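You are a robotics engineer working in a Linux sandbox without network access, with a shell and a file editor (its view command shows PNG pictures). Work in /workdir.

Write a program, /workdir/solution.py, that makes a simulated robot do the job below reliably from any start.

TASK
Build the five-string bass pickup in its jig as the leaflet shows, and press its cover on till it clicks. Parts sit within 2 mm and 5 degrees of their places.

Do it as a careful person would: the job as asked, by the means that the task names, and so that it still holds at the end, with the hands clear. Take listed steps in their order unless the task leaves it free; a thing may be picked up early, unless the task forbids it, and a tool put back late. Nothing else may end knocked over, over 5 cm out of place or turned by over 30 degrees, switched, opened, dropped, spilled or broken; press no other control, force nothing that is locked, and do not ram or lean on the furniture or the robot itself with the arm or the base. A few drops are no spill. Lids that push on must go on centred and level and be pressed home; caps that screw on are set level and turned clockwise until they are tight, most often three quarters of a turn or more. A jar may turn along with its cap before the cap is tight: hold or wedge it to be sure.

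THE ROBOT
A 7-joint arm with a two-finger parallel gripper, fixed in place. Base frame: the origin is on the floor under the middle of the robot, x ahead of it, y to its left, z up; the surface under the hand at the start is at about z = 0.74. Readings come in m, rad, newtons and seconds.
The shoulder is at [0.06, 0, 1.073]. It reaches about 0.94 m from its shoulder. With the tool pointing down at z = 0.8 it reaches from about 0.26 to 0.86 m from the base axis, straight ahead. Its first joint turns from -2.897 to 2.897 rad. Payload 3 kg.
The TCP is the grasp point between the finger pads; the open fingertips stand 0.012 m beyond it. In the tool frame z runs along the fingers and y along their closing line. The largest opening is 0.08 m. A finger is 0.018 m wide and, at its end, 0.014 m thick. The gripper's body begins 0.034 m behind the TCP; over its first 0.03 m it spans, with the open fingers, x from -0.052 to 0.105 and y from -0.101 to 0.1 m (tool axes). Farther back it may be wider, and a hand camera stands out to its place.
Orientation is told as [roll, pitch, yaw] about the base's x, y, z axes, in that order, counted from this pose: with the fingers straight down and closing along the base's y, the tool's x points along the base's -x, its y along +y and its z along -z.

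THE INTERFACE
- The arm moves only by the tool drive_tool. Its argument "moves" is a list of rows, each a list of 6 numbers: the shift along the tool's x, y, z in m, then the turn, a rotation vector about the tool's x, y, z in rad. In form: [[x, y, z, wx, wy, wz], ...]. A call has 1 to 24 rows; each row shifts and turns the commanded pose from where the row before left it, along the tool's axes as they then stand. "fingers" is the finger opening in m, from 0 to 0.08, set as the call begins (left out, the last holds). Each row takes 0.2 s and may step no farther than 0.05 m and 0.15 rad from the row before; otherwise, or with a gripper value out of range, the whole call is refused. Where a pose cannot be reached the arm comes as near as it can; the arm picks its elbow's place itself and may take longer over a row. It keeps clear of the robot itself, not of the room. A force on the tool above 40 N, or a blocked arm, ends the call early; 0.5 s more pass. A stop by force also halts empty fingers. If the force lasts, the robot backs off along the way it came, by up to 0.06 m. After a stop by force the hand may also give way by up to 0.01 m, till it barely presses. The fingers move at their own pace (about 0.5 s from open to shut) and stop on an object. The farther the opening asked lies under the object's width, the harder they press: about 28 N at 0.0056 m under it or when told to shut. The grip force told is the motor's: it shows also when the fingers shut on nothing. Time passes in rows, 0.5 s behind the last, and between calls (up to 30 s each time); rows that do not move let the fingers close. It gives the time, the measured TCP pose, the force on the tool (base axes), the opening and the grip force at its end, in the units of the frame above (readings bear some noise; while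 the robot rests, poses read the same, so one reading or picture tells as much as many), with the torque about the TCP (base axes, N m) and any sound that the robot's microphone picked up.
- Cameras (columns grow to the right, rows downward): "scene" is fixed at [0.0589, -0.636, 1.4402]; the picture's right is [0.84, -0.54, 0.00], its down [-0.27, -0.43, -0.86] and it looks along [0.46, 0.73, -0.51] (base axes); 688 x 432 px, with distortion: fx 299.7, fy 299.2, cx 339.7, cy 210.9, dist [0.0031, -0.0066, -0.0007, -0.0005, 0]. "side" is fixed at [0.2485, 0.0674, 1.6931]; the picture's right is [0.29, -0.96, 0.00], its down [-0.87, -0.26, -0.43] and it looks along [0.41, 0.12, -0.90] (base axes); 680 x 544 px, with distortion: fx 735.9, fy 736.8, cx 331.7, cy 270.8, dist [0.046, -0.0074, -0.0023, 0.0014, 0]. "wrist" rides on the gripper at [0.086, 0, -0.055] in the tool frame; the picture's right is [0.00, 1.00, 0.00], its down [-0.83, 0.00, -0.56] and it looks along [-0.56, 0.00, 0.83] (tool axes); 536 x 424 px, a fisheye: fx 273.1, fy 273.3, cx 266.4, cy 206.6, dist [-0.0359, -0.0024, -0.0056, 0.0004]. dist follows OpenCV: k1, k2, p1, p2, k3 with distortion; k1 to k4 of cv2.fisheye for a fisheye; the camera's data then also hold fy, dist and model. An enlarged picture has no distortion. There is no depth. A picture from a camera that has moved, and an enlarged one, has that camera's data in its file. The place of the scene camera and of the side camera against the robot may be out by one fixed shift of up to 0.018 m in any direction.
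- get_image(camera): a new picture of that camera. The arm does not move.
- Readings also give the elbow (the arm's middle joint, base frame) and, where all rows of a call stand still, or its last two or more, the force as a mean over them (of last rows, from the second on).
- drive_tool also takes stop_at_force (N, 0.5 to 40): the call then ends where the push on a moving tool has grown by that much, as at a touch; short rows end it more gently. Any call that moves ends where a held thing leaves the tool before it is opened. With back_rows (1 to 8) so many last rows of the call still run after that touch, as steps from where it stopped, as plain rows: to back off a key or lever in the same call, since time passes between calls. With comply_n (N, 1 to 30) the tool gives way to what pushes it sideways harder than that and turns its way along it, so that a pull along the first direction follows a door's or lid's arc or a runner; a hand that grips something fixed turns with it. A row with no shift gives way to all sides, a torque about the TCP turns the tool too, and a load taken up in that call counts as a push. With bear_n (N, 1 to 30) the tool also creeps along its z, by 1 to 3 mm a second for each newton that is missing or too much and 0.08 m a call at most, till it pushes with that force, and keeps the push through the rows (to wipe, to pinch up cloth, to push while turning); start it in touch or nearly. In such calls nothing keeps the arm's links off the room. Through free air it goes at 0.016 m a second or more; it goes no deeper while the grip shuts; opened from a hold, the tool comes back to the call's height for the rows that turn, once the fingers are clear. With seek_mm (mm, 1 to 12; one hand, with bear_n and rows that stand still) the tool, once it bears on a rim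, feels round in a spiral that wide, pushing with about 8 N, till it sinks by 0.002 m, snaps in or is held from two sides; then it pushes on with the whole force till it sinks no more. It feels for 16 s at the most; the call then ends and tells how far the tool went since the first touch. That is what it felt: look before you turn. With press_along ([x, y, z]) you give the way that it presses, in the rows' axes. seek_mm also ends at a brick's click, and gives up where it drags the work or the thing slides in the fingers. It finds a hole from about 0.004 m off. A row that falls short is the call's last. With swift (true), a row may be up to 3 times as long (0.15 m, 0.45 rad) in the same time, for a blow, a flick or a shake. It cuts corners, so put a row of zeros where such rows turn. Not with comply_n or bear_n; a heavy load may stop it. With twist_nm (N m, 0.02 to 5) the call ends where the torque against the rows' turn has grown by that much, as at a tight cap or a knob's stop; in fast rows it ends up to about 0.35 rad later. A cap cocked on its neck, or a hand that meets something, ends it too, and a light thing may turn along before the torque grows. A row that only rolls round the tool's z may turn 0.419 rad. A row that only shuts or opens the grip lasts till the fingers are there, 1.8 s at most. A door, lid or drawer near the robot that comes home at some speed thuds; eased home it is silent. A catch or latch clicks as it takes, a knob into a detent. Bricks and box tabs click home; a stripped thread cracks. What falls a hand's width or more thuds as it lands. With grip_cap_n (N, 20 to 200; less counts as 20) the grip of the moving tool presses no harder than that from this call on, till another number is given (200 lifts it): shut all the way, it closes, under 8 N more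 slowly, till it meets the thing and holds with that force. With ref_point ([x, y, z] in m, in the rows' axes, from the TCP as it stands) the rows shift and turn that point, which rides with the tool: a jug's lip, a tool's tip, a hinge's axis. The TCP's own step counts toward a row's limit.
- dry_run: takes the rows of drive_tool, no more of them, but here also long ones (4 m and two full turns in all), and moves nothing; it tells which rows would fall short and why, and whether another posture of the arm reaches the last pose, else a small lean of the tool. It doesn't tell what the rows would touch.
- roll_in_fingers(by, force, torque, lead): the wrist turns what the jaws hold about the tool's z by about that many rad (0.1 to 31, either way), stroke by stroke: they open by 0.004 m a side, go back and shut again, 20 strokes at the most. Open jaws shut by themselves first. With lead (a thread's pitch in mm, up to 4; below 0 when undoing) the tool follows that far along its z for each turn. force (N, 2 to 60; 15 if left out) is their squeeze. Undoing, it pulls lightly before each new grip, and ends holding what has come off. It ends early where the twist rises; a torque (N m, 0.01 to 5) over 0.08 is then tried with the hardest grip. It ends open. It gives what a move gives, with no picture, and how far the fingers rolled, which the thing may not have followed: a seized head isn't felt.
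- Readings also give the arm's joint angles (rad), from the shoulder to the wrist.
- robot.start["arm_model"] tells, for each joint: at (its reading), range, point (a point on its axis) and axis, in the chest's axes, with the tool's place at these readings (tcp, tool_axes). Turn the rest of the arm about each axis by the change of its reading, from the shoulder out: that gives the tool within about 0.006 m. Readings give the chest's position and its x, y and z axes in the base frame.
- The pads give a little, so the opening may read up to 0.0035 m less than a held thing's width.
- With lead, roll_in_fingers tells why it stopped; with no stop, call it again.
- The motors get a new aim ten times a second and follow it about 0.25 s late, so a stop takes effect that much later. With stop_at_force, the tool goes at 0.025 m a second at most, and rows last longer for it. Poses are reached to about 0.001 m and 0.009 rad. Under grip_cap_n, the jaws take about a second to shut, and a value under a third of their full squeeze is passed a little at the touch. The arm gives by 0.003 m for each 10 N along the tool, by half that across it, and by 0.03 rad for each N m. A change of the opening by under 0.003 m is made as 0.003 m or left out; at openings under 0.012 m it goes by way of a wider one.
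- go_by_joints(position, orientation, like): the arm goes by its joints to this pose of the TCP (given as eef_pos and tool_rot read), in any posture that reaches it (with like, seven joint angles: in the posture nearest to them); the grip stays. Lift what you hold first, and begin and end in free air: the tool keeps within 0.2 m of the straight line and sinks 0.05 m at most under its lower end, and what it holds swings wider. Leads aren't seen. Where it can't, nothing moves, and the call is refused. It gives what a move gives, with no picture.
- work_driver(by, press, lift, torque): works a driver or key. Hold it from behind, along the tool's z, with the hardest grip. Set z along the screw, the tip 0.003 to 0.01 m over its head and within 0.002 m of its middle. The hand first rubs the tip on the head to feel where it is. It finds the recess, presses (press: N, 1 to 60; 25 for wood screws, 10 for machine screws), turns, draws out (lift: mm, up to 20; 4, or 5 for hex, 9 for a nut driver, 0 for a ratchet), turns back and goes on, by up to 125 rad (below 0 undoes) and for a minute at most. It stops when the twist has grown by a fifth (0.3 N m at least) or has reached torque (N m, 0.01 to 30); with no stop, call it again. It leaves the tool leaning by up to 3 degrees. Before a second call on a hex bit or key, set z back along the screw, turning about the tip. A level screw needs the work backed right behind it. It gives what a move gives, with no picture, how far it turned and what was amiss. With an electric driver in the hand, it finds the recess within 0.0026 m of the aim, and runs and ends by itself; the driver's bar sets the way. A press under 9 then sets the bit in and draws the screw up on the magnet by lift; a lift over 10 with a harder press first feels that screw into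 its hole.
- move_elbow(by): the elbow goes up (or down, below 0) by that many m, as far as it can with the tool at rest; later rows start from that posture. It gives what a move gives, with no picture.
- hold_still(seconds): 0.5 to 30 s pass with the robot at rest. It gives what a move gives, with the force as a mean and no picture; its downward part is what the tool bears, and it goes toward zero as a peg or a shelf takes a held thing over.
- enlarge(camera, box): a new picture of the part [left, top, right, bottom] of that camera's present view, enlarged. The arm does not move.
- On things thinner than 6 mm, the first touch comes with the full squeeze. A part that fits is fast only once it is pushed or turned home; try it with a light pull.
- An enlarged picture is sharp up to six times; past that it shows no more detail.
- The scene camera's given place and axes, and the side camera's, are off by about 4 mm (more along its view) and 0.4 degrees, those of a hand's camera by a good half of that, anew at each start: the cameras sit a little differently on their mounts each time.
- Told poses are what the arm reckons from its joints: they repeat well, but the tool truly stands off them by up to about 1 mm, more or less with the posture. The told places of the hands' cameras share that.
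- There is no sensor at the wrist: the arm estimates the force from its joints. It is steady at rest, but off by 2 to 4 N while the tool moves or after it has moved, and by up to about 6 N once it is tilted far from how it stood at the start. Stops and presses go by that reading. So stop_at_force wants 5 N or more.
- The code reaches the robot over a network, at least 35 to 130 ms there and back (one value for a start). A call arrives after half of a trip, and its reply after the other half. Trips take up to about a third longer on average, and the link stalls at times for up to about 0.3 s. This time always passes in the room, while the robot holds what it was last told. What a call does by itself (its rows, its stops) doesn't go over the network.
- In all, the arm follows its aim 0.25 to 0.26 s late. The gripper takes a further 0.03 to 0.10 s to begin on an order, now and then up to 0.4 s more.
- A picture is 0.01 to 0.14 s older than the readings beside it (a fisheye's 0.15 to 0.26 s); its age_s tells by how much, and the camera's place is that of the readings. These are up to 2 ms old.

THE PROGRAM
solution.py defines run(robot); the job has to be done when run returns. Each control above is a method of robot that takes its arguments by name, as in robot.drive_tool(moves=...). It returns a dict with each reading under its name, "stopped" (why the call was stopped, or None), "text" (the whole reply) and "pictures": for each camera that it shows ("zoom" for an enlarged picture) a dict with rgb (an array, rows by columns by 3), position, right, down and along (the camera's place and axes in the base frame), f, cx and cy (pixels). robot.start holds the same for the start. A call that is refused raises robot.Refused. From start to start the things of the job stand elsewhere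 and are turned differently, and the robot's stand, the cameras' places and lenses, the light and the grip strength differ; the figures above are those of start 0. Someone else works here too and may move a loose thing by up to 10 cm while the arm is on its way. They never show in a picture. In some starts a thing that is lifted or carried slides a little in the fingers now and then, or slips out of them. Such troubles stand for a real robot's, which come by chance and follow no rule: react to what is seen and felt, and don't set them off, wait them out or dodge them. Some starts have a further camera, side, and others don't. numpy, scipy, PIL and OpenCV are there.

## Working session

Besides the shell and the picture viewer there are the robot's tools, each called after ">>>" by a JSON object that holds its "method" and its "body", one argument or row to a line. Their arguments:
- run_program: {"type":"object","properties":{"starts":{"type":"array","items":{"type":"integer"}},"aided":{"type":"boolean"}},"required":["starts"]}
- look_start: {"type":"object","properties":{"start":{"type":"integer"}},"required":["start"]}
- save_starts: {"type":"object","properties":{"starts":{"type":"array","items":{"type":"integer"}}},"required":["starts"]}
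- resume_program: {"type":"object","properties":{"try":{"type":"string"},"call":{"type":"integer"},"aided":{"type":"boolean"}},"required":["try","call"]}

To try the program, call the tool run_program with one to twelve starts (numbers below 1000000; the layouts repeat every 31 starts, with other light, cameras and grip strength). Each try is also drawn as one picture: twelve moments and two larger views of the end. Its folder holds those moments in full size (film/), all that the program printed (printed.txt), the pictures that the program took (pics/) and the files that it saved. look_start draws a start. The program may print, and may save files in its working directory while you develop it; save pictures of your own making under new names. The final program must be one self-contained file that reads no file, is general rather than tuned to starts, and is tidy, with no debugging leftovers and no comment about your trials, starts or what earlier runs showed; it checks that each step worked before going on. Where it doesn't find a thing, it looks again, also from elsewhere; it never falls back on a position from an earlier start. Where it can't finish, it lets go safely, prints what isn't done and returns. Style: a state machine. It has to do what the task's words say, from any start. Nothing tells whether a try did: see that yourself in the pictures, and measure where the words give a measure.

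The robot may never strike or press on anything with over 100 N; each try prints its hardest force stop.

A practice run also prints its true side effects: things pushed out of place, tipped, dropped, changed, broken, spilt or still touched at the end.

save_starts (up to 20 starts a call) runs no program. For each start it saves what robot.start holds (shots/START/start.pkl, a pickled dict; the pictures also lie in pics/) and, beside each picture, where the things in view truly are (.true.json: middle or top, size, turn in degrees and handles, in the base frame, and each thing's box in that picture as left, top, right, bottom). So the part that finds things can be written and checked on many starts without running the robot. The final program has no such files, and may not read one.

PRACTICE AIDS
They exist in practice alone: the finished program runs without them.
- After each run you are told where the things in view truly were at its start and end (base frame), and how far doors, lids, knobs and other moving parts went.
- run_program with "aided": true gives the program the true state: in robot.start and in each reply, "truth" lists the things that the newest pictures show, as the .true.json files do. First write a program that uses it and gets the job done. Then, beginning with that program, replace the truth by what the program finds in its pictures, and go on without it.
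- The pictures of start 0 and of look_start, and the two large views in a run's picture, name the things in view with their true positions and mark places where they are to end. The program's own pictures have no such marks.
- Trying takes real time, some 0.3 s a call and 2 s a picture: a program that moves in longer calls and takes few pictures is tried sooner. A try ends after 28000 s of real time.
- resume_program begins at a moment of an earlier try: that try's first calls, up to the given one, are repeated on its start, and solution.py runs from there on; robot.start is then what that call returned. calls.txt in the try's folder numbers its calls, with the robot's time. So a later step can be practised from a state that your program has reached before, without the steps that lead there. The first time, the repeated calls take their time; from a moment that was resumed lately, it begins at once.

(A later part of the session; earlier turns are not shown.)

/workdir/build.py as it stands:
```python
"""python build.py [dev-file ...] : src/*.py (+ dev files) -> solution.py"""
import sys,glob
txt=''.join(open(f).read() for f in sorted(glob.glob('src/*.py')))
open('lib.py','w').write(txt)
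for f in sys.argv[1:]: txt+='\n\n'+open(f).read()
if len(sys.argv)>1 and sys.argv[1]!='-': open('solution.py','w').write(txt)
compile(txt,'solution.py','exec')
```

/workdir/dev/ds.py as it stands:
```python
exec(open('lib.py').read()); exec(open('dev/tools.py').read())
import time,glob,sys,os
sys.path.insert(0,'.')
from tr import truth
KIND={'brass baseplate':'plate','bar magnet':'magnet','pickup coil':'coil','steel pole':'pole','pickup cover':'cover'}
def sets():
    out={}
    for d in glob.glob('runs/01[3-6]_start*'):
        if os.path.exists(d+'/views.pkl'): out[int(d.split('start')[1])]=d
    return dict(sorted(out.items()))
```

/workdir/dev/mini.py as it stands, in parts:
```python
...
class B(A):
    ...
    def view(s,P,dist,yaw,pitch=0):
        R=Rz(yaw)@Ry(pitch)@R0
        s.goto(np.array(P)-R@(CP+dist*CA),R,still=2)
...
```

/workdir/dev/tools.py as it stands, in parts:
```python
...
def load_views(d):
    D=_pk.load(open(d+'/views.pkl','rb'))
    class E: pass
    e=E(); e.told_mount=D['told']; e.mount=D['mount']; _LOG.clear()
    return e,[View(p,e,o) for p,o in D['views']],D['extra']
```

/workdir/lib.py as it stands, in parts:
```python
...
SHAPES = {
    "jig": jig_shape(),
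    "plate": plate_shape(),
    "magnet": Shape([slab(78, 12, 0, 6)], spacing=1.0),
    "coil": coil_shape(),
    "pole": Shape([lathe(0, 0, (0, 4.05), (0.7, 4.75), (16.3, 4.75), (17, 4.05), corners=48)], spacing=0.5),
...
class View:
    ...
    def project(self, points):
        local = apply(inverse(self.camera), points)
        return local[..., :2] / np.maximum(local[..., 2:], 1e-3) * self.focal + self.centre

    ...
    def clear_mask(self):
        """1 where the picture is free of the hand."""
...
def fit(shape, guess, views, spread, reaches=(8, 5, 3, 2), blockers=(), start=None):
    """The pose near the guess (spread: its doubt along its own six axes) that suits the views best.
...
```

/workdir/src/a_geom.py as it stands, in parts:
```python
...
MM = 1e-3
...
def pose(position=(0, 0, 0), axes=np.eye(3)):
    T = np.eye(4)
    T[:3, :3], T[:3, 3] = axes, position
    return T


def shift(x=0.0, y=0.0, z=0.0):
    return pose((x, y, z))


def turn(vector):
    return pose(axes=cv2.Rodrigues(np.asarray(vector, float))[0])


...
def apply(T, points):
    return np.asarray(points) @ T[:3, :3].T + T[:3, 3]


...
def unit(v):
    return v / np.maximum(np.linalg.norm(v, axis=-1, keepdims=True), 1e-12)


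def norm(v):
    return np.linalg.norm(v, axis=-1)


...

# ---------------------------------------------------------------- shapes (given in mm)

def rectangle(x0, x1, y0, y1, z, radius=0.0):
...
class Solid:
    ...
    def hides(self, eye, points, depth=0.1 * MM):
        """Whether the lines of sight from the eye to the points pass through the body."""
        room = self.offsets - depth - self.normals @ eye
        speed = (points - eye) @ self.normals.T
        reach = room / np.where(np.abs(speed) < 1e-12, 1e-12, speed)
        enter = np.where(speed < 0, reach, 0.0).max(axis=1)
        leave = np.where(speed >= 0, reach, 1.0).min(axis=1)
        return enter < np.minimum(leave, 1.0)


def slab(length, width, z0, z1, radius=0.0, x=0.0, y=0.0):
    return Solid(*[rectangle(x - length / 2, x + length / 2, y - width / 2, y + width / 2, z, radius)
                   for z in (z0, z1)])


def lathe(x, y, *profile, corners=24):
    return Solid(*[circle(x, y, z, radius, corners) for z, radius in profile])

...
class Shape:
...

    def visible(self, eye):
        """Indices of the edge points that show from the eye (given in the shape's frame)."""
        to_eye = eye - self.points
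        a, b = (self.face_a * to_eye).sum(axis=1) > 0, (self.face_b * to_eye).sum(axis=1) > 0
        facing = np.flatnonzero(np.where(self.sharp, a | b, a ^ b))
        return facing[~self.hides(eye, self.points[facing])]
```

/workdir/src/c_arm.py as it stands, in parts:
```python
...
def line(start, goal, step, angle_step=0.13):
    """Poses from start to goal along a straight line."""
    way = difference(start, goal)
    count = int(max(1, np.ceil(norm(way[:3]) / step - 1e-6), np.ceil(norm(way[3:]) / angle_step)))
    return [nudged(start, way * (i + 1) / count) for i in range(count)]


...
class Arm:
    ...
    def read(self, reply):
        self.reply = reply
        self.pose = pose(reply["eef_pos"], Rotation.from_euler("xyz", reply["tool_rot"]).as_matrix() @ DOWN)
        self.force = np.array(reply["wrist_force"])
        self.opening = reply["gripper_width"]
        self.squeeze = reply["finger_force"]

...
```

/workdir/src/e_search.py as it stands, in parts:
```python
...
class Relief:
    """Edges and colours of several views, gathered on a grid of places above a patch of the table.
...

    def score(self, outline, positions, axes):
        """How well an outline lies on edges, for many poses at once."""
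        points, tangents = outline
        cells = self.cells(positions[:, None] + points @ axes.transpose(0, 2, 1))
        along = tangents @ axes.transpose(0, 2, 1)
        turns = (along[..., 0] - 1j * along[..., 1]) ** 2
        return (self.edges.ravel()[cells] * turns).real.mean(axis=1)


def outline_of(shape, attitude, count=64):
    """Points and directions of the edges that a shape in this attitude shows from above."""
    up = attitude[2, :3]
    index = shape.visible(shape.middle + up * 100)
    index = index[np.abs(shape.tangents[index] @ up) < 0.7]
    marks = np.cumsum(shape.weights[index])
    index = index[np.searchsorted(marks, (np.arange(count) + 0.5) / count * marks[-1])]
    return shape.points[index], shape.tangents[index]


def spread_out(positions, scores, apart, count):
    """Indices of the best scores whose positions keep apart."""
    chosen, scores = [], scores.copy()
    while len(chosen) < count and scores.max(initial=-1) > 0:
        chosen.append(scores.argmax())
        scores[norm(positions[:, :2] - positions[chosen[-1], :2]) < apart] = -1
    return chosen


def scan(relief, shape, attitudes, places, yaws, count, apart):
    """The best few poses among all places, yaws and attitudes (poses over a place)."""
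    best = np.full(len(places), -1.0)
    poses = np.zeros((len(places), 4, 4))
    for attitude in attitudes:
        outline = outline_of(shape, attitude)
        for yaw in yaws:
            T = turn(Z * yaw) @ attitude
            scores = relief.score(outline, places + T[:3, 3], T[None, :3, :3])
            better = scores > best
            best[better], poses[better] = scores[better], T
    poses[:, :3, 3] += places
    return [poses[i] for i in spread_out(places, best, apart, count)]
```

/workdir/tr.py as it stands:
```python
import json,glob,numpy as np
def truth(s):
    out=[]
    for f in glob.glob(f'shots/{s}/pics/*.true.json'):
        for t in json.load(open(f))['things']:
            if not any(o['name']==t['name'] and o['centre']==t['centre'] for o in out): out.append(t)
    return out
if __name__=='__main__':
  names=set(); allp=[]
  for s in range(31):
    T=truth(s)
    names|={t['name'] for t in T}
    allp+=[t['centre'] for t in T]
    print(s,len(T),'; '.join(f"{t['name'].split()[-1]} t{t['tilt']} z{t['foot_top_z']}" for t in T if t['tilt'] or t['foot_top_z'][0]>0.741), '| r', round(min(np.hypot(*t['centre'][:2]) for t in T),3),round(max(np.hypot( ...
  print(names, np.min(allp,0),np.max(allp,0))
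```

```bash
cd /workdir; python - <<'EOF'
s=open('src/a_geom.py').read()
s=s.replace('''        return enter < np.minimum(leave, 1.0)
''','''        return enter < np.minimum(leave, 1.0)

    def top(self, T, places):
        """Heights of the body's upper side, at pose T, over the places (x, y); 0 beside it."""
        normals = self.normals @ T[:3, :3].T
        room = self.offsets + normals @ T[:3, 3] - places @ normals[:, :2].T
        rise = np.where(np.abs(normals[:, 2]) < 1e-9, 1e-9, normals[:, 2])
        upper, lower = (room / rise)[:, rise > 0].min(axis=1), (room / rise)[:, rise < 0].max(axis=1)
        return np.where(upper >= lower, upper, 0.0)
''')
s=s.replace('''    def visible(self, eye):''','''    def depth(self, points):
        """How far each point lies inside the shape; below 0 outside."""
        return np.max([(s.offsets - points @ s.normals.T).min(axis=1) for s in self.solids], axis=0)

    def top(self, T, places):
        return np.max([solid.top(T, places) for solid in self.solids], axis=0)

    def visible(self, eye):''')
s=s.replace('''# ---------------------------------------------------------------- shapes''','''def grid(low, high, step):
    """Places (x, y) that fill a rectangle."""
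    x, y = np.meshgrid(*[np.arange(a, b + step / 2, step) for a, b in zip(low[:2], high[:2])])
    return np.c_[x.ravel(), y.ravel()]


# ---------------------------------------------------------------- shapes''')
open('src/a_geom.py','w').write(s)

s=open('src/e_search.py').read()
i=s.index('    def score(self')
s=s[:i]+'''    def score(self, outline, positions, axes):
        """How well an outline lies on edges, for many poses at once."""
        points, tangents = outline
        cells = self.cells(positions[:, None] + points @ axes.transpose(0, 2, 1))
        return (self.edges.ravel()[cells] * unturn(tangents @ axes.transpose(0, 2, 1))).real.mean(axis=1)

    def score_everywhere(self, outline, T, places):
        """The same for one pose over each of many places."""
        points, tangents = outline
        middle = self.origin + np.r_[self.size, 0] // 2 * self.cell
        offsets = self.cells(middle + apply(T, points)) - self.cells(middle)
        edges = self.edges.ravel().take(self.cells(places)[:, None] + offsets, mode="clip")
        return (edges @ unturn(tangents @ T[:3, :3].T).astype(np.complex64)).real / len(points)


def unturn(directions):
    return (directions[..., 0] - 1j * directions[..., 1]) ** 2


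def outline_of(shape, attitude, count=64):
    """Points and directions of the edges that a shape in this attitude shows from above."""
    up = attitude[2, :3]
    index = shape.visible(shape.middle + up * 100)
    index = index[np.abs(shape.tangents[index] @ up) < 0.7]
    marks = np.cumsum(shape.weights[index])
    index = index[np.searchsorted(marks, (np.arange(count) + 0.5) / count * marks[-1])]
    return shape.points[index], shape.tangents[index]


def resting(shape, lift=0, pitch=0, roll=0):
    """A pose with the shape's middle over the origin and its lowest point at lift (mm and degrees)."""
    T = turn(Y * np.radians(pitch)) @ turn(X * np.radians(roll)) @ shift(*-shape.middle)
    return shift(z=lift * MM - apply(T, shape.corners)[:, 2].min()) @ T


def scan(relief, shape, attitudes, places, yaws, count, apart):
    """The best few poses, some way apart, among all places, yaws and attitudes."""
    best = np.zeros(len(places))
    poses = np.zeros((len(places), 4, 4))
    for attitude in attitudes:
        outline = outline_of(shape, attitude)
        for yaw in yaws:
            T = turn(Z * yaw) @ attitude
            scores = relief.score_everywhere(outline, T, places)
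            better = scores > best
            best[better], poses[better] = scores[better], T
    poses[:, :3, 3] += places
    chosen = []
    while len(chosen) < count and best.max(initial=0) > 0.2:
        chosen.append(best.argmax())
        best[norm(places - places[chosen[-1]]) < apart] = 0
    return list(poses[chosen])


def climb(relief, shape, T, spread):
    """Improves a pose by random trials that close in on the best."""
    outline, dice = outline_of(shape, T), np.random.default_rng(0)
    corners = shape.solids[0].corners
    for scale in (1.0, 1.0, 0.7, 0.7, 0.5, 0.35, 0.25):
        steps = np.vstack([np.zeros(6), dice.normal(size=(400, 6)) * spread * scale])
        axes = T[:3, :3] @ Rotation.from_rotvec(steps[:, 3:]).as_matrix()
        positions = apply(T, shape.middle + steps[:, :3]) - axes @ shape.middle
        sunk = relief.table - positions[:, 2] - (axes[:, 2] @ corners.T).min(axis=1)
        positions[:, 2] += np.maximum(sunk, 0)
        best = relief.score(outline, positions, axes).argmax()
        T = pose(positions[best], axes[best])
    return T
'''
open('src/e_search.py','w').write(s)
EOF
cat > src/g_things.py <<'EOF'


# ---------------------------------------------------------------- finding the things on the table

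class Thing:
    def __init__(self, kind, T, agreement=1.0):
        self.kind, self.shape, self.T, self.agreement = kind, SHAPES[kind], T, agreement

    @property
    def middle(self):
        return apply(self.T, self.shape.middle)

    @property
    def corners(self):
        return apply(self.T, self.shape.corners)

    def surface(self, step=2 * MM):
        """Points on the upper side."""
        places = grid(self.corners.min(axis=0), self.corners.max(axis=0), step)
        heights = self.shape.top(self.T, places)
        return np.c_[places, heights][heights > 0]

    def overlap(self, other):
        """The share of this thing's upper side that lies inside or under the other."""
        points = self.surface()
        return (other.shape.top(other.T, points[:, :2]) > points[:, 2] - self.shape.high[2] / 2).mean()


# Warmth (log red over blue) and lightness of each kind against the table, and how it may lie:
# (lift in mm, pitch and roll in degrees).
Look = namedtuple("Look", "warmth lightness attitudes")
LOOKS = {
    "tray": Look((0.5, 1.3), (-1.3, 0.0), [(0, 0, 0)]),
    "holder": Look((0.5, 1.3), (-1.3, 0.0), [(0, 0, 0)]),
    "plate": Look((1.1, 2.5), (-1.0, 1.2), [(0, 0, 0), (14, 0, 0), (0, 10, 0), (0, -10, 0), (0, 0, 16), (0, 0, -16)]),
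    "cover": Look((0.1, 0.6), (-2.0, 0.3), [(0, 0, 0), (14, 0, 0), (0, 10, 0), (0, -10, 0)]),
    "coil": Look((0.25, 1.2), (0.1, 1.5),
                 [(0, 0, 0), (15, 0, 0), (0, 13, 0), (0, -13, 0), (3, 0, 20), (3, 0, -20), (0, 0, 90)]),
    "magnet": Look((0.1, 0.45), (-0.9, 0.3), [(0, 0, 0), (7, 0, 0), (14, 0, 0), (0, 18, 0), (0, -18, 0), (0, 0, 90)]),
    "pole": Look((0.1, 0.7), (0.0, 1.5), [(0, 0, 0), (7, 0, 0), (14, 0, 0)]),
}


def table_tone(views):
    return np.median(np.vstack([view.tones[::8, ::8].reshape(-1, 3) for view in views]), axis=0)


def looks_like(kind, tones):
    """Which tones (counted from the table's) suit the kind."""
    look = LOOKS[kind]
    warmth, lightness = tones[..., 0] - tones[..., 2], tones.mean(axis=-1)
    return ((look.warmth[0] < warmth) & (warmth < look.warmth[1])
            & (look.lightness[0] < lightness) & (lightness < look.lightness[1]))


def views_of(views, point, count=4):
    """The views that show a point best."""
    offsets = [np.abs(view.project(point) / view.size - 0.5).max() for view in views]
    return [views[i] for i in np.argsort(offsets)[:count] if offsets[i] < 0.5]


def settle_on_table(shape, T, table):
    """The nearest pose in which the shape lies square on the table."""
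    face = np.abs(T[2, :3]).argmax()
    up = T[:3, face] * np.sign(T[2, face])
    level = turn(unit(np.cross(up, Z)) * np.arccos(min(up[2], 1))) @ pose(axes=T[:3, :3])
    level = shift(*apply(T, shape.middle) - apply(level, shape.middle)) @ level
    return shift(z=table - apply(level, shape.corners)[:, 2].min()) @ level


def fit_thing(kind, guess, views, table, blockers, reaches=(5, 3, 2)):
    """Fits a thing freely, but takes it to lie square on the table if that suits the views as well."""
    shape = SHAPES[kind]
    loose = [0.003] * 3 + ([0.01, 0.01, 0.001] if kind == "pole" else [0.15, 0.05, 0.05])
    T, agreement = fit(shape, guess, views, loose, reaches, blockers)
    square = settle_on_table(shape, T, table)
    if norm(apply(square, shape.corners) - apply(T, shape.corners)).max() < 4 * MM:
        upright = np.abs(square[2, :3])
        firm = np.r_[0.003 - 0.0028 * upright, 0.001 + (0.0 if kind == "pole" else 0.05) * upright]
        square, square_agreement = fit(shape, square, views, firm, reaches[-3:], blockers)
        if square_agreement > 0.93 * agreement:
            T, agreement = square, square_agreement
    return Thing(kind, T, agreement)


def candidates(kind, relief, tone, known, count):
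    """Likely things of a kind, the best first."""
    shape = SHAPES[kind]
    suits = looks_like(kind, relief.tones - tone) & (relief.seen > 0.5)
    reach = 2 if kind == "pole" else 5
    mask = cv2.blur(suits[1:12].any(axis=0).astype(np.float32), (2 * reach + 1,) * 2) > 0.3
    attitudes = [resting(shape, *attitude) for attitude in LOOKS[kind].attitudes]
    if kind == "pole":
        guesses = scan(relief, shape, attitudes, relief.places(mask, 1), [0], count, 8 * MM)
    else:
        guesses = scan(relief, shape, attitudes, relief.places(mask), np.radians(np.arange(0, 180, 4)), count, 10 * MM)
    blockers = [(thing.shape, thing.T) for thing in known]
    found = []
    for T in guesses:
        turns = [0, 0, 0] if kind == "pole" else [0, 0, 0.03] if kind in ("tray", "holder") else [0.15, 0.08, 0.03]
        thing = Thing(kind, climb(relief, shape, T, np.array([0.003, 0.002, 0.003, *turns])))
        colour = suits.ravel()[relief.cells(thing.surface())].mean()
        views = views_of(relief.views, thing.middle)
        if colour > 0.3 and views:
            thing = fit_thing(kind, thing.T, views, relief.table, blockers)
            thing.colour = suits.ravel()[relief.cells(thing.surface())].mean()
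            found.append(thing)
    return sorted(found, key=lambda thing: -thing.agreement)
EOF
python build.py; cat > dev/t_det.py <<'EOF'
exec(open('dev/ds.py').read())
for s,d in sets().items():
    if len(sys.argv)>1 and str(s) not in sys.argv[1:]: continue
    e,vs,x=load_views(d); J=x['jig']; vs=vs[x['n1']:]
    t0=time.time()
    C=apply(J,[[a,b,0] for a in (-0.46,0.46) for b in (-0.33,0.27)])
    R=Relief(vs,C.min(0),C.max(0),J[2,3]); tone=table_tone(vs); t1=time.time()
    known=[Thing('jig',J)]; TR=truth(s%31)
    print('==',s,f'{t1-t0:.1f}s')
    for kind,n,cnt in (('tray',1,3),('holder',1,3),('plate',1,4),('cover',1,4),('coil',2,8),('magnet',2,12),('pole',10,24)):
        t0=time.time(); c=candidates(kind,R,tone,known,cnt); o=''; got=0
        for t in c:
            ov=max([t.overlap(k) for k in known])
            tr=[q for q in TR if KIND[q['name']]==kind]
            dist=min([norm(t.middle-q['centre']) for q in tr],default=0)*1e3
            if ov>0.5: o+=f' x{t.agreement:.2f}'; continue
            if got<n: known.append(t); got+=1
            o+=f' {"" if dist<3 else "!"}{t.agreement:.2f}/{t.colour:.1f}'+(f'({dist:.0f})' if dist>1.5 else '')
        print(kind,f'{time.time()-t0:.1f}s',o)
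EOF
python dev/t_det.py 62 64 69
```

```text
== 62 1.4s
tray 0.4s  0.77/1.0 x0.76 x0.62
holder 0.3s  0.96/1.0 x0.61 x0.61
plate 0.7s  0.81/0.8 x0.81 x0.38 x0.26
cover 0.7s  0.83/0.9 x0.61 x0.55 x0.45
coil 0.8s  0.84/0.8 !0.49/0.4(129) !0.48/0.4(111) !0.47/0.4(112) !0.47/0.4(111) !0.39/0.5(116) !0.38/0.6(92) !0.37/0.6(90)
magnet 0.5s  0.91/0.9
pole 1.0s  0.71/0.9 0.68/0.9(2) 0.65/0.9 0.64/0.9 0.60/0.9 0.58/0.9 0.58/1.0 0.58/0.9 0.58/0.9 0.57/1.0 x0.43 !0.42/0.6(161) x0.41 x0.36
== 64 2.9s
tray 0.5s  0.72/1.0 x0.72 x0.64
holder 0.4s  0.83/0.9 x0.59 x0.56
plate 0.6s  0.81/0.9 x0.38 x0.31
cover 0.9s  0.87/1.0 x0.59 x0.58 !0.22/0.6(238)
coil 1.0s  !0.83/1.0(248) x0.83 !0.49/0.6(142) x0.45 !0.45/0.6(173) !0.44/0.6(113) x0.44 !0.44/0.6(94)
magnet 0.8s  0.89/1.0
pole 1.2s  0.61/0.9 0.61/0.9(2) 0.61/1.0 0.61/1.0 0.60/0.9 0.60/1.0 0.60/0.9 0.59/1.0 0.57/0.8 0.57/1.0 !0.54/0.3(200) !0.43/0.6(95) x0.41 x0.39
== 69 1.4s
tray 0.4s  0.73/0.9 x0.73 x0.73
holder 0.4s  0.94/1.0 x0.61 x0.59
plate 0.8s  0.84/0.8 x0.45 x0.40 x0.29
cover 0.8s  0.81/1.0(2) x0.58 x0.53 x0.39
coil 0.7s  0.89/0.7(2) !0.72/0.7(3) !0.52/0.8(156) !0.48/0.5(109) !0.47/0.5(120) !0.45/0.4(97) !0.45/0.5(140) !0.45/0.5(133)
magnet 0.6s  0.87/1.0 0.84/1.0(2)
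pole 0.9s  0.67/1.0(2) 0.64/0.9(2) 0.63/0.8(2) 0.63/0.9(2) 0.62/0.9 0.59/0.9(2) 0.59/1.0(2) 0.57/1.0(2) 0.57/1.0(2) 0.53/1.0(2) x0.46 x0.43
```

```bash
cd /workdir; cat > dev/t_ortho.py <<'EOF'
exec(open('dev/ds.py').read())
ims=[]
for s in map(int,sys.argv[1:]):
    e,vs,x=load_views(sets()[s]); J=x['jig']; vs=vs[x['n1']:]
    G=grid([-0.55,-0.3],[0.55,0.36],1.2e-3); w=len(np.unique(G[:,0])); P=apply(J,np.c_[G,0*G[:,0]]); acc=0;n=0
    for v in vs:
        u=v.project(P).reshape(-1,w,2).astype(np.float32); m=cv2.remap(v.clear_mask(),u[...,0],u[...,1],1)[...,None]
        acc=acc+m*cv2.remap(v.rgb,u[...,0],u[...,1],1); n=n+m
    im=np.ascontiguousarray((acc/np.maximum(n,1e-3))[::-1,:,::-1].clip(0,255).astype(np.uint8))
    for d in (0.2,0.23): cv2.line(im,(0,int((0.36-d)/1.2e-3)),(20,int((0.36-d)/1.2e-3)),(0,255,0))
    cv2.putText(im,str(s%31),(5,540),0,0.8,(0,255,255),2); ims.append(im)
cv2.imwrite('v/a.png',np.vstack([np.hstack(ims[i:i+2]) for i in range(0,len(ims),2)]))
EOF
python dev/t_ortho.py 62 64 69 72
```

```text
(no output)
```

View /workdir/v/a.png

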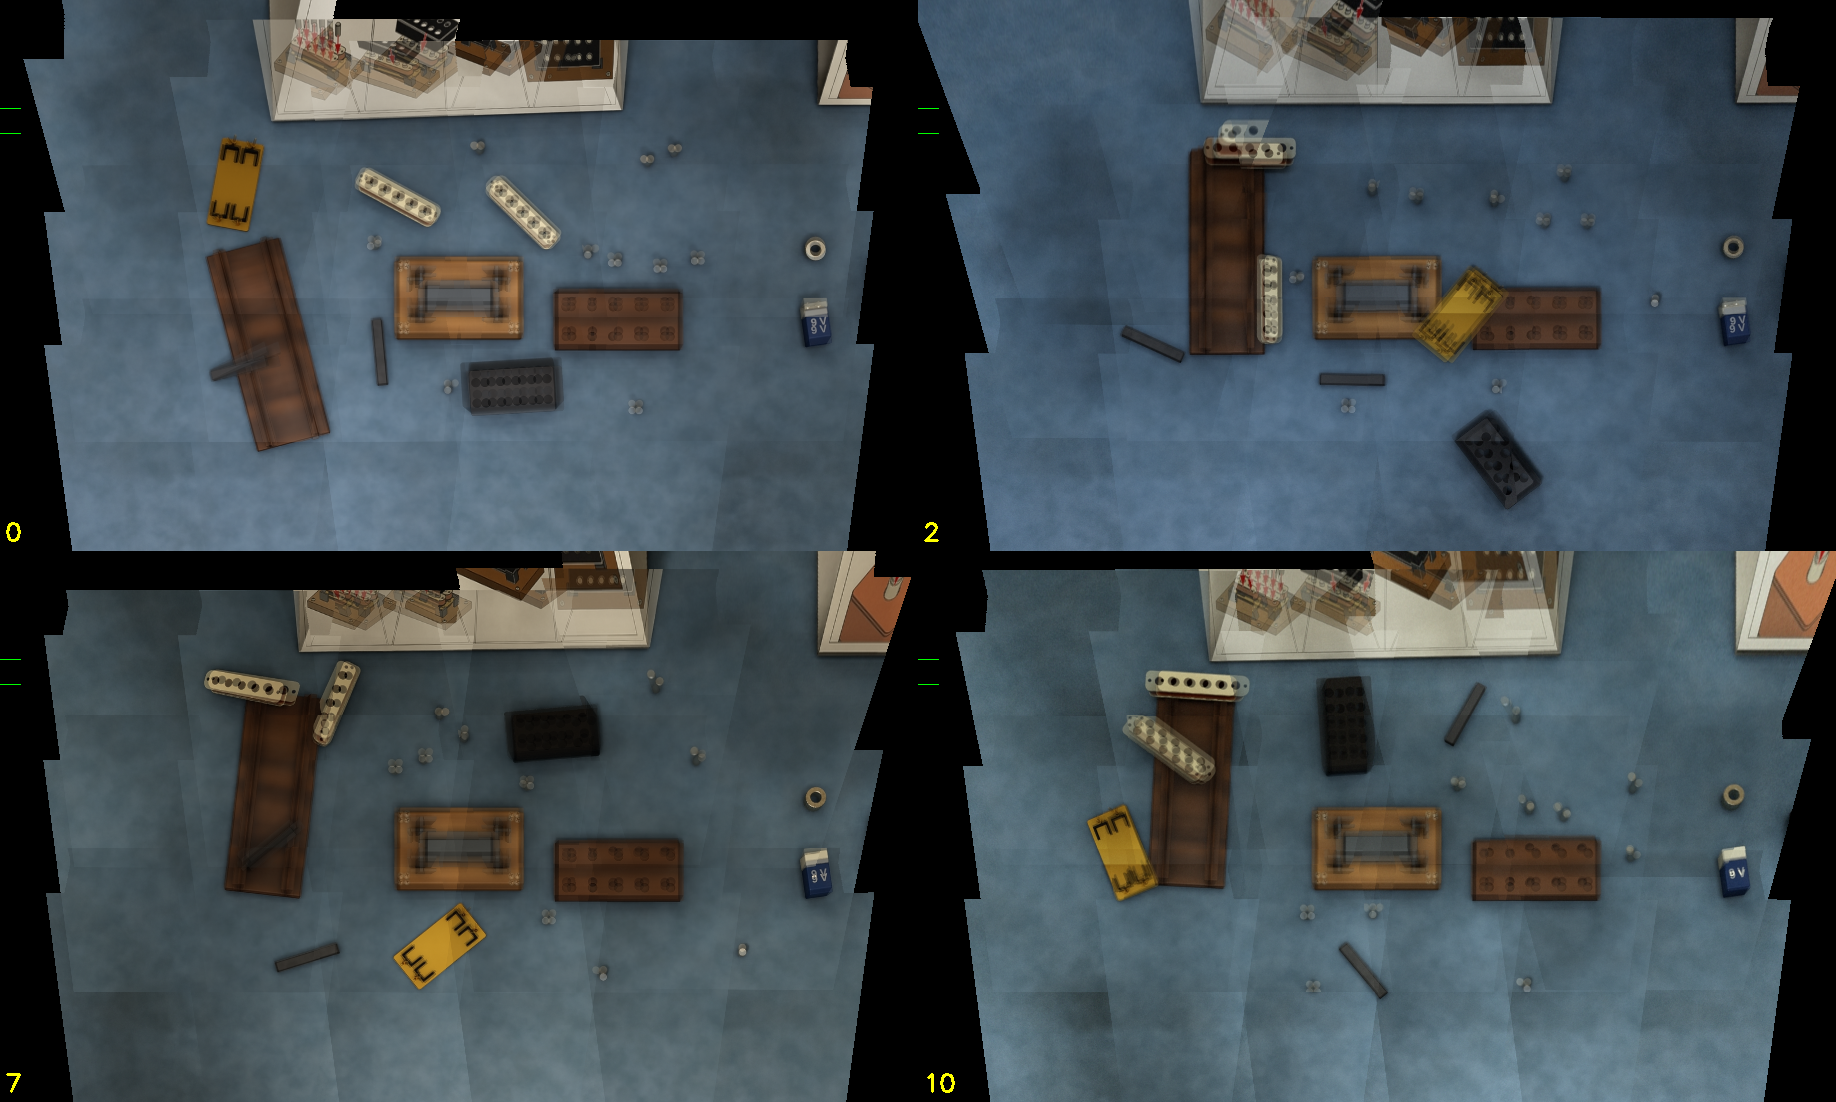

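```bash
cd /workdir && ls && wc -l src/*.py dev/*.py && cat build.py && cat src/a_geom.py src/b_shapes.py
```

```text
build.py
dev
lib.py
mont.py
pics
runs
sheet.py
shots
solution.py
src
start0
tr.py
v
  184 src/a_geom.py
   68 src/b_shapes.py
   99 src/c_arm.py
  142 src/d_eye.py
  142 src/e_search.py
   75 src/f_survey.py
  108 src/g_things.py
   37 dev/ba.py
   36 dev/ba2.py
   10 dev/ds.py
   36 dev/e1.py
   79 dev/e2.py
    7 dev/e3.py
    9 dev/e4.py
   79 dev/meas.py
   41 dev/meas2.py
   19 dev/meas3.py
   63 dev/mini.py
   17 dev/t_col.py
   19 dev/t_det.py
   18 dev/t_jig.py
   12 dev/t_ortho.py
   30 dev/tools.py
 1330 total
"""python build.py [dev-file ...] : src/*.py (+ dev files) -> solution.py"""
import sys,glob
txt=''.join(open(f).read() for f in sorted(glob.glob('src/*.py')))
open('lib.py','w').write(txt)
for f in sys.argv[1:]: txt+='\n\n'+open(f).read()
if len(sys.argv)>1 and sys.argv[1]!='-': open('solution.py','w').write(txt)
compile(txt,'solution.py','exec')
import itertools
from collections import namedtuple

import cv2
import numpy as np
from scipy import ndimage
from scipy.optimize import least_squares
from scipy.spatial.transform import Rotation

MM = 1e-3
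X, Y, Z = np.eye(3)


# ---------------------------------------------------------------- poses (4 x 4 matrices)

def pose(position=(0, 0, 0), axes=np.eye(3)):
    T = np.eye(4)
    T[:3, :3], T[:3, 3] = axes, position
    return T


def shift(x=0.0, y=0.0, z=0.0):
    return pose((x, y, z))


def turn(vector):
    return pose(axes=cv2.Rodrigues(np.asarray(vector, float))[0])


def inverse(T):
    return pose(-T[:3, :3].T @ T[:3, 3], T[:3, :3].T)


def apply(T, points):
    return np.asarray(points) @ T[:3, :3].T + T[:3, 3]


def nudged(T, step):
    """T after a shift and a turn, both along its own axes."""
    return T @ pose(step[:3], turn(step[3:])[:3, :3])


def difference(A, B):
    """The step for which nudged(A, step) is B."""
    D = inverse(A) @ B
    return np.r_[D[:3, 3], Rotation.from_matrix(D[:3, :3]).as_rotvec()]


def flat_pose(x, y, z, yaw=0.0):
    return shift(x, y, z) @ turn(Z * yaw)


def yaw_of(T):
    return np.arctan2(T[1, 0], T[0, 0])


def unit(v):
    return v / np.maximum(np.linalg.norm(v, axis=-1, keepdims=True), 1e-12)


def norm(v):
    return np.linalg.norm(v, axis=-1)


def wrap(angle, period=2 * np.pi):
    return (angle + period / 2) % period - period / 2


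def grid(low, high, step):
    """Places (x, y) that fill a rectangle."""
    x, y = np.meshgrid(*[np.arange(a, b + step / 2, step) for a, b in zip(low[:2], high[:2])])
    return np.c_[x.ravel(), y.ravel()]


# ---------------------------------------------------------------- shapes (given in mm)

def rectangle(x0, x1, y0, y1, z, radius=0.0):
    x0, x1, y0, y1 = min(x0, x1), max(x0, x1), min(y0, y1), max(y0, y1)
    corners = [(x1 - radius, y1 - radius), (x0 + radius, y1 - radius),
               (x0 + radius, y0 + radius), (x1 - radius, y0 + radius)]
    arc = np.linspace(0, np.pi / 2, 5) if radius else [0.0]
    return [(x + radius * np.cos(a + k * np.pi / 2), y + radius * np.sin(a + k * np.pi / 2), z)
            for k, (x, y) in enumerate(corners) for a in arc]


def circle(x, y, z, radius, corners=24):
    angles = np.arange(corners) * 2 * np.pi / corners
    return [(x + radius * np.cos(a), y + radius * np.sin(a), z) for a in angles]


class Solid:
    """A convex body: level outlines with equal corner counts, from the bottom up."""

    def __init__(self, *outlines):
        V = np.array(outlines, float) * MM
        after = np.roll(V, -1, axis=1)
        sides = unit(np.cross(after[:-1] - V[:-1], V[1:] - V[:-1]))
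        cap = np.broadcast_to(Z, sides[:1].shape)
        below, above = np.concatenate([-cap, sides]), np.concatenate([sides, cap])
        level = np.stack([V, after, below, above], axis=2).reshape(-1, 4, 3)
        rising = np.stack([V[:-1], V[1:], np.roll(sides, 1, axis=1), sides], axis=2)
        self.edges = np.concatenate([level, rising.reshape(-1, 4, 3)])
        self.corners = V.reshape(-1, 3)
        self.normals = np.vstack([sides.reshape(-1, 3), -Z, Z])
        self.offsets = (self.corners @ self.normals.T).max(axis=0)
        self.low, self.high = self.corners.min(axis=0), self.corners.max(axis=0)

    def hides(self, eye, points, depth=0.1 * MM):
        """Whether the lines of sight from the eye to the points pass through the body."""
        room = self.offsets - depth - self.normals @ eye
        speed = (points - eye) @ self.normals.T
        reach = room / np.where(np.abs(speed) < 1e-12, 1e-12, speed)
        enter = np.where(speed < 0, reach, 0.0).max(axis=1)
        leave = np.where(speed >= 0, reach, 1.0).min(axis=1)
        return enter < np.minimum(leave, 1.0)

    def top(self, T, places):
        """Heights of the body's upper side, at pose T, over the places (x, y); 0 beside it."""
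        normals = self.normals @ T[:3, :3].T
        room = self.offsets + normals @ T[:3, 3] - places @ normals[:, :2].T
        rise = np.where(np.abs(normals[:, 2]) < 1e-9, 1e-9, normals[:, 2])
        upper, lower = (room / rise)[:, rise > 0].min(axis=1), (room / rise)[:, rise < 0].max(axis=1)
        return np.where(upper >= lower, upper, 0.0)


def slab(length, width, z0, z1, radius=0.0, x=0.0, y=0.0):
    return Solid(*[rectangle(x - length / 2, x + length / 2, y - width / 2, y + width / 2, z, radius)
                   for z in (z0, z1)])


def lathe(x, y, *profile, corners=24):
    return Solid(*[circle(x, y, z, radius, corners) for z, radius in profile])


def rim(x, y, z, radius, facing=1):
    """The edge of a round hole or mark in a level face."""
    ring = np.array(circle(x, y, z, radius)) * MM
    normal = np.broadcast_to(facing * Z, ring.shape)
    return np.stack([ring, np.roll(ring, -1, axis=0), normal, normal], axis=1)


class Shape:
    """Solids and rims, with points strewn along their edges for matching with pictures."""

    def __init__(self, solids, rims=(), spacing=1.5):
        self.solids = solids
        edges = np.concatenate([s.edges for s in solids] + list(rims))
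        is_rim = np.arange(len(edges)) >= sum(len(s.edges) for s in solids)
        lengths = norm(edges[:, 1] - edges[:, 0])
        counts = np.maximum(1, np.round(lengths / (spacing * MM))).astype(int)
        which = np.repeat(np.arange(len(edges)), counts)
        along = np.concatenate([(np.arange(n) + 0.5) / n for n in counts])[:, None]
        start, end, self.face_a, self.face_b = edges[which].transpose(1, 0, 2)
        self.points = start + along * (end - start)
        self.tangents = unit(end - start)
        self.weights = (lengths / counts)[which] / (spacing * MM)
        self.sharp = is_rim[which] | ((self.face_a * self.face_b).sum(axis=1) < 0.85)
        self.corners = np.vstack([s.corners for s in solids])
        self.low, self.high = self.corners.min(axis=0), self.corners.max(axis=0)
        self.middle = (self.low + self.high) / 2

    def hides(self, eye, points):
        hidden = np.zeros(len(points), bool)
        rays = unit(points - eye)
        for solid in self.solids:
            to_solid = (solid.low + solid.high) / 2 - eye
            near = ~hidden & (norm(np.cross(rays, to_solid)) < norm(solid.high - solid.low) / 2)
            if near.any():
                hidden[near] = solid.hides(eye, points[near])
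        return hidden

    def depth(self, points):
        """How far each point lies inside the shape; below 0 outside."""
        return np.max([(s.offsets - points @ s.normals.T).min(axis=1) for s in self.solids], axis=0)

    def top(self, T, places):
        return np.max([solid.top(T, places) for solid in self.solids], axis=0)

    def visible(self, eye):
        """Indices of the edge points that show from the eye (given in the shape's frame)."""
        to_eye = eye - self.points
        a, b = (self.face_a * to_eye).sum(axis=1) > 0, (self.face_b * to_eye).sum(axis=1) > 0
        facing = np.flatnonzero(np.where(self.sharp, a | b, a ^ b))
        return facing[~self.hides(eye, self.points[facing])]


# ---------------------------------------------------------------- the things of the job
# Each has its origin in the middle of its underside and its length along x.

QUADRANTS = list(itertools.product((1, -1), repeat=2))
ROWS = (11.6, -11.6)
HOLES = (-35.0, -17.5, 0.0, 17.5, 35.0)
PIN_X = 45.6


def bevelled(length, width, z0, z1, radius, bevel):
    levels = ((z0, bevel), (z0 + bevel, 0), (z1 - bevel, 0), (z1, bevel))
    return Solid(*[rectangle(b - length / 2, length / 2 - b, b - width / 2, width / 2 - b, z, radius - b)
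                   for z, b in levels])


def jig_shape():
    solids = [bevelled(149.6, 94.6, 0, 14, 2.5, 1.1), bevelled(92, 34, 13, 21.8, 1.2, 0.5)]
    levels = ((14, 0), (27, 0), (28.8, 1.1))
    for a, b in QUADRANTS:
        solids.append(Solid(*[rectangle(a * (53 + c), a * 57, b * 14, b * 30, z) for z, c in levels]))
        solids.append(Solid(*[rectangle(a * 39, a * 53, b * (26 + c), b * 30, z) for z, c in levels]))
    return Shape(solids, [rim(a * 67.1, b * 39.1, 14.6, 4) for a, b in QUADRANTS])


def plate_shape():
    solids = [slab(105, 50.8, 0, 2, 3)]
    for a, y in itertools.product((1, -1), ROWS):
        solids += [slab(3, 19, 2, 6.4, x=a * 41, y=y),
                   slab(14, 3, 2, 6.4, x=a * 32.5, y=y + 8), slab(14, 3, 2, 6.4, x=a * 32.5, y=y - 8),
                   lathe(a * PIN_X, y, (2, 3), (8, 3)),
                   lathe(a * PIN_X, y, (8, 1.6), (14.3, 1.6), (16, 0.7))]
    return Shape(solids)


def coil_shape():
    solids = [slab(100, 22, 0, 0.8, 7.5), slab(98, 20, 0.8, 11.2, 6.5), slab(100, 22, 11.2, 12, 7.5)]
    holes = [(x, 5.0) for x in HOLES] + [(x, 2.0) for x in (-PIN_X, PIN_X)]
    return Shape(solids, [rim(x, 0, z, r, facing) for x, r in holes for z, facing in ((0, -1), (12, 1))])


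def hand_shape(opening):
    """The gripper in the tool frame, for an opening in m."""
    def finger(side, *levels):
        return Solid(*[rectangle(-w, w, side * (gap + inner), side * (gap + outer), z)
                       for z, w, inner, outer in levels])

    gap = opening / MM / 2
    solids = [slab(40, 204, -110, -34)]
    for side in (1, -1):
        solids += [finger(side, (-6, 9, 0, 14.8), (9, 9, 0, 14.8), (12, 6.5, 0, 14.8)),
                   finger(side, (-23, 10, 17, 25), (-6, 9, 8, 15.5)),
                   finger(side, (-34, 10.5, 10.5, 25), (-22, 10, 10.5, 25))]
    return Shape(solids)


SHAPES = {
    "jig": jig_shape(),
    "plate": plate_shape(),
    "magnet": Shape([slab(78, 12, 0, 6)], spacing=1.0),
    "coil": coil_shape(),
    "pole": Shape([lathe(0, 0, (0, 4.05), (0.7, 4.75), (16.3, 4.75), (17, 4.05), corners=48)], spacing=0.5),
    "cover": Shape([slab(104.8, 51, 0, 21, 2.8)], [rim(x, y, 21, 5.33) for x in HOLES for y in ROWS]),
    "tray": Shape([slab(240, 90, 0, 6)] + [slab(240, 8, 6, 15, y=y) for y in (28, -28)], spacing=3),
    "holder": Shape([slab(150, 70, 0, 12.6)],
                    [rim(x, y, 12.6, 5.4) for x in range(-60, 61, 30) for y in (20, -20)], spacing=2),
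}
```

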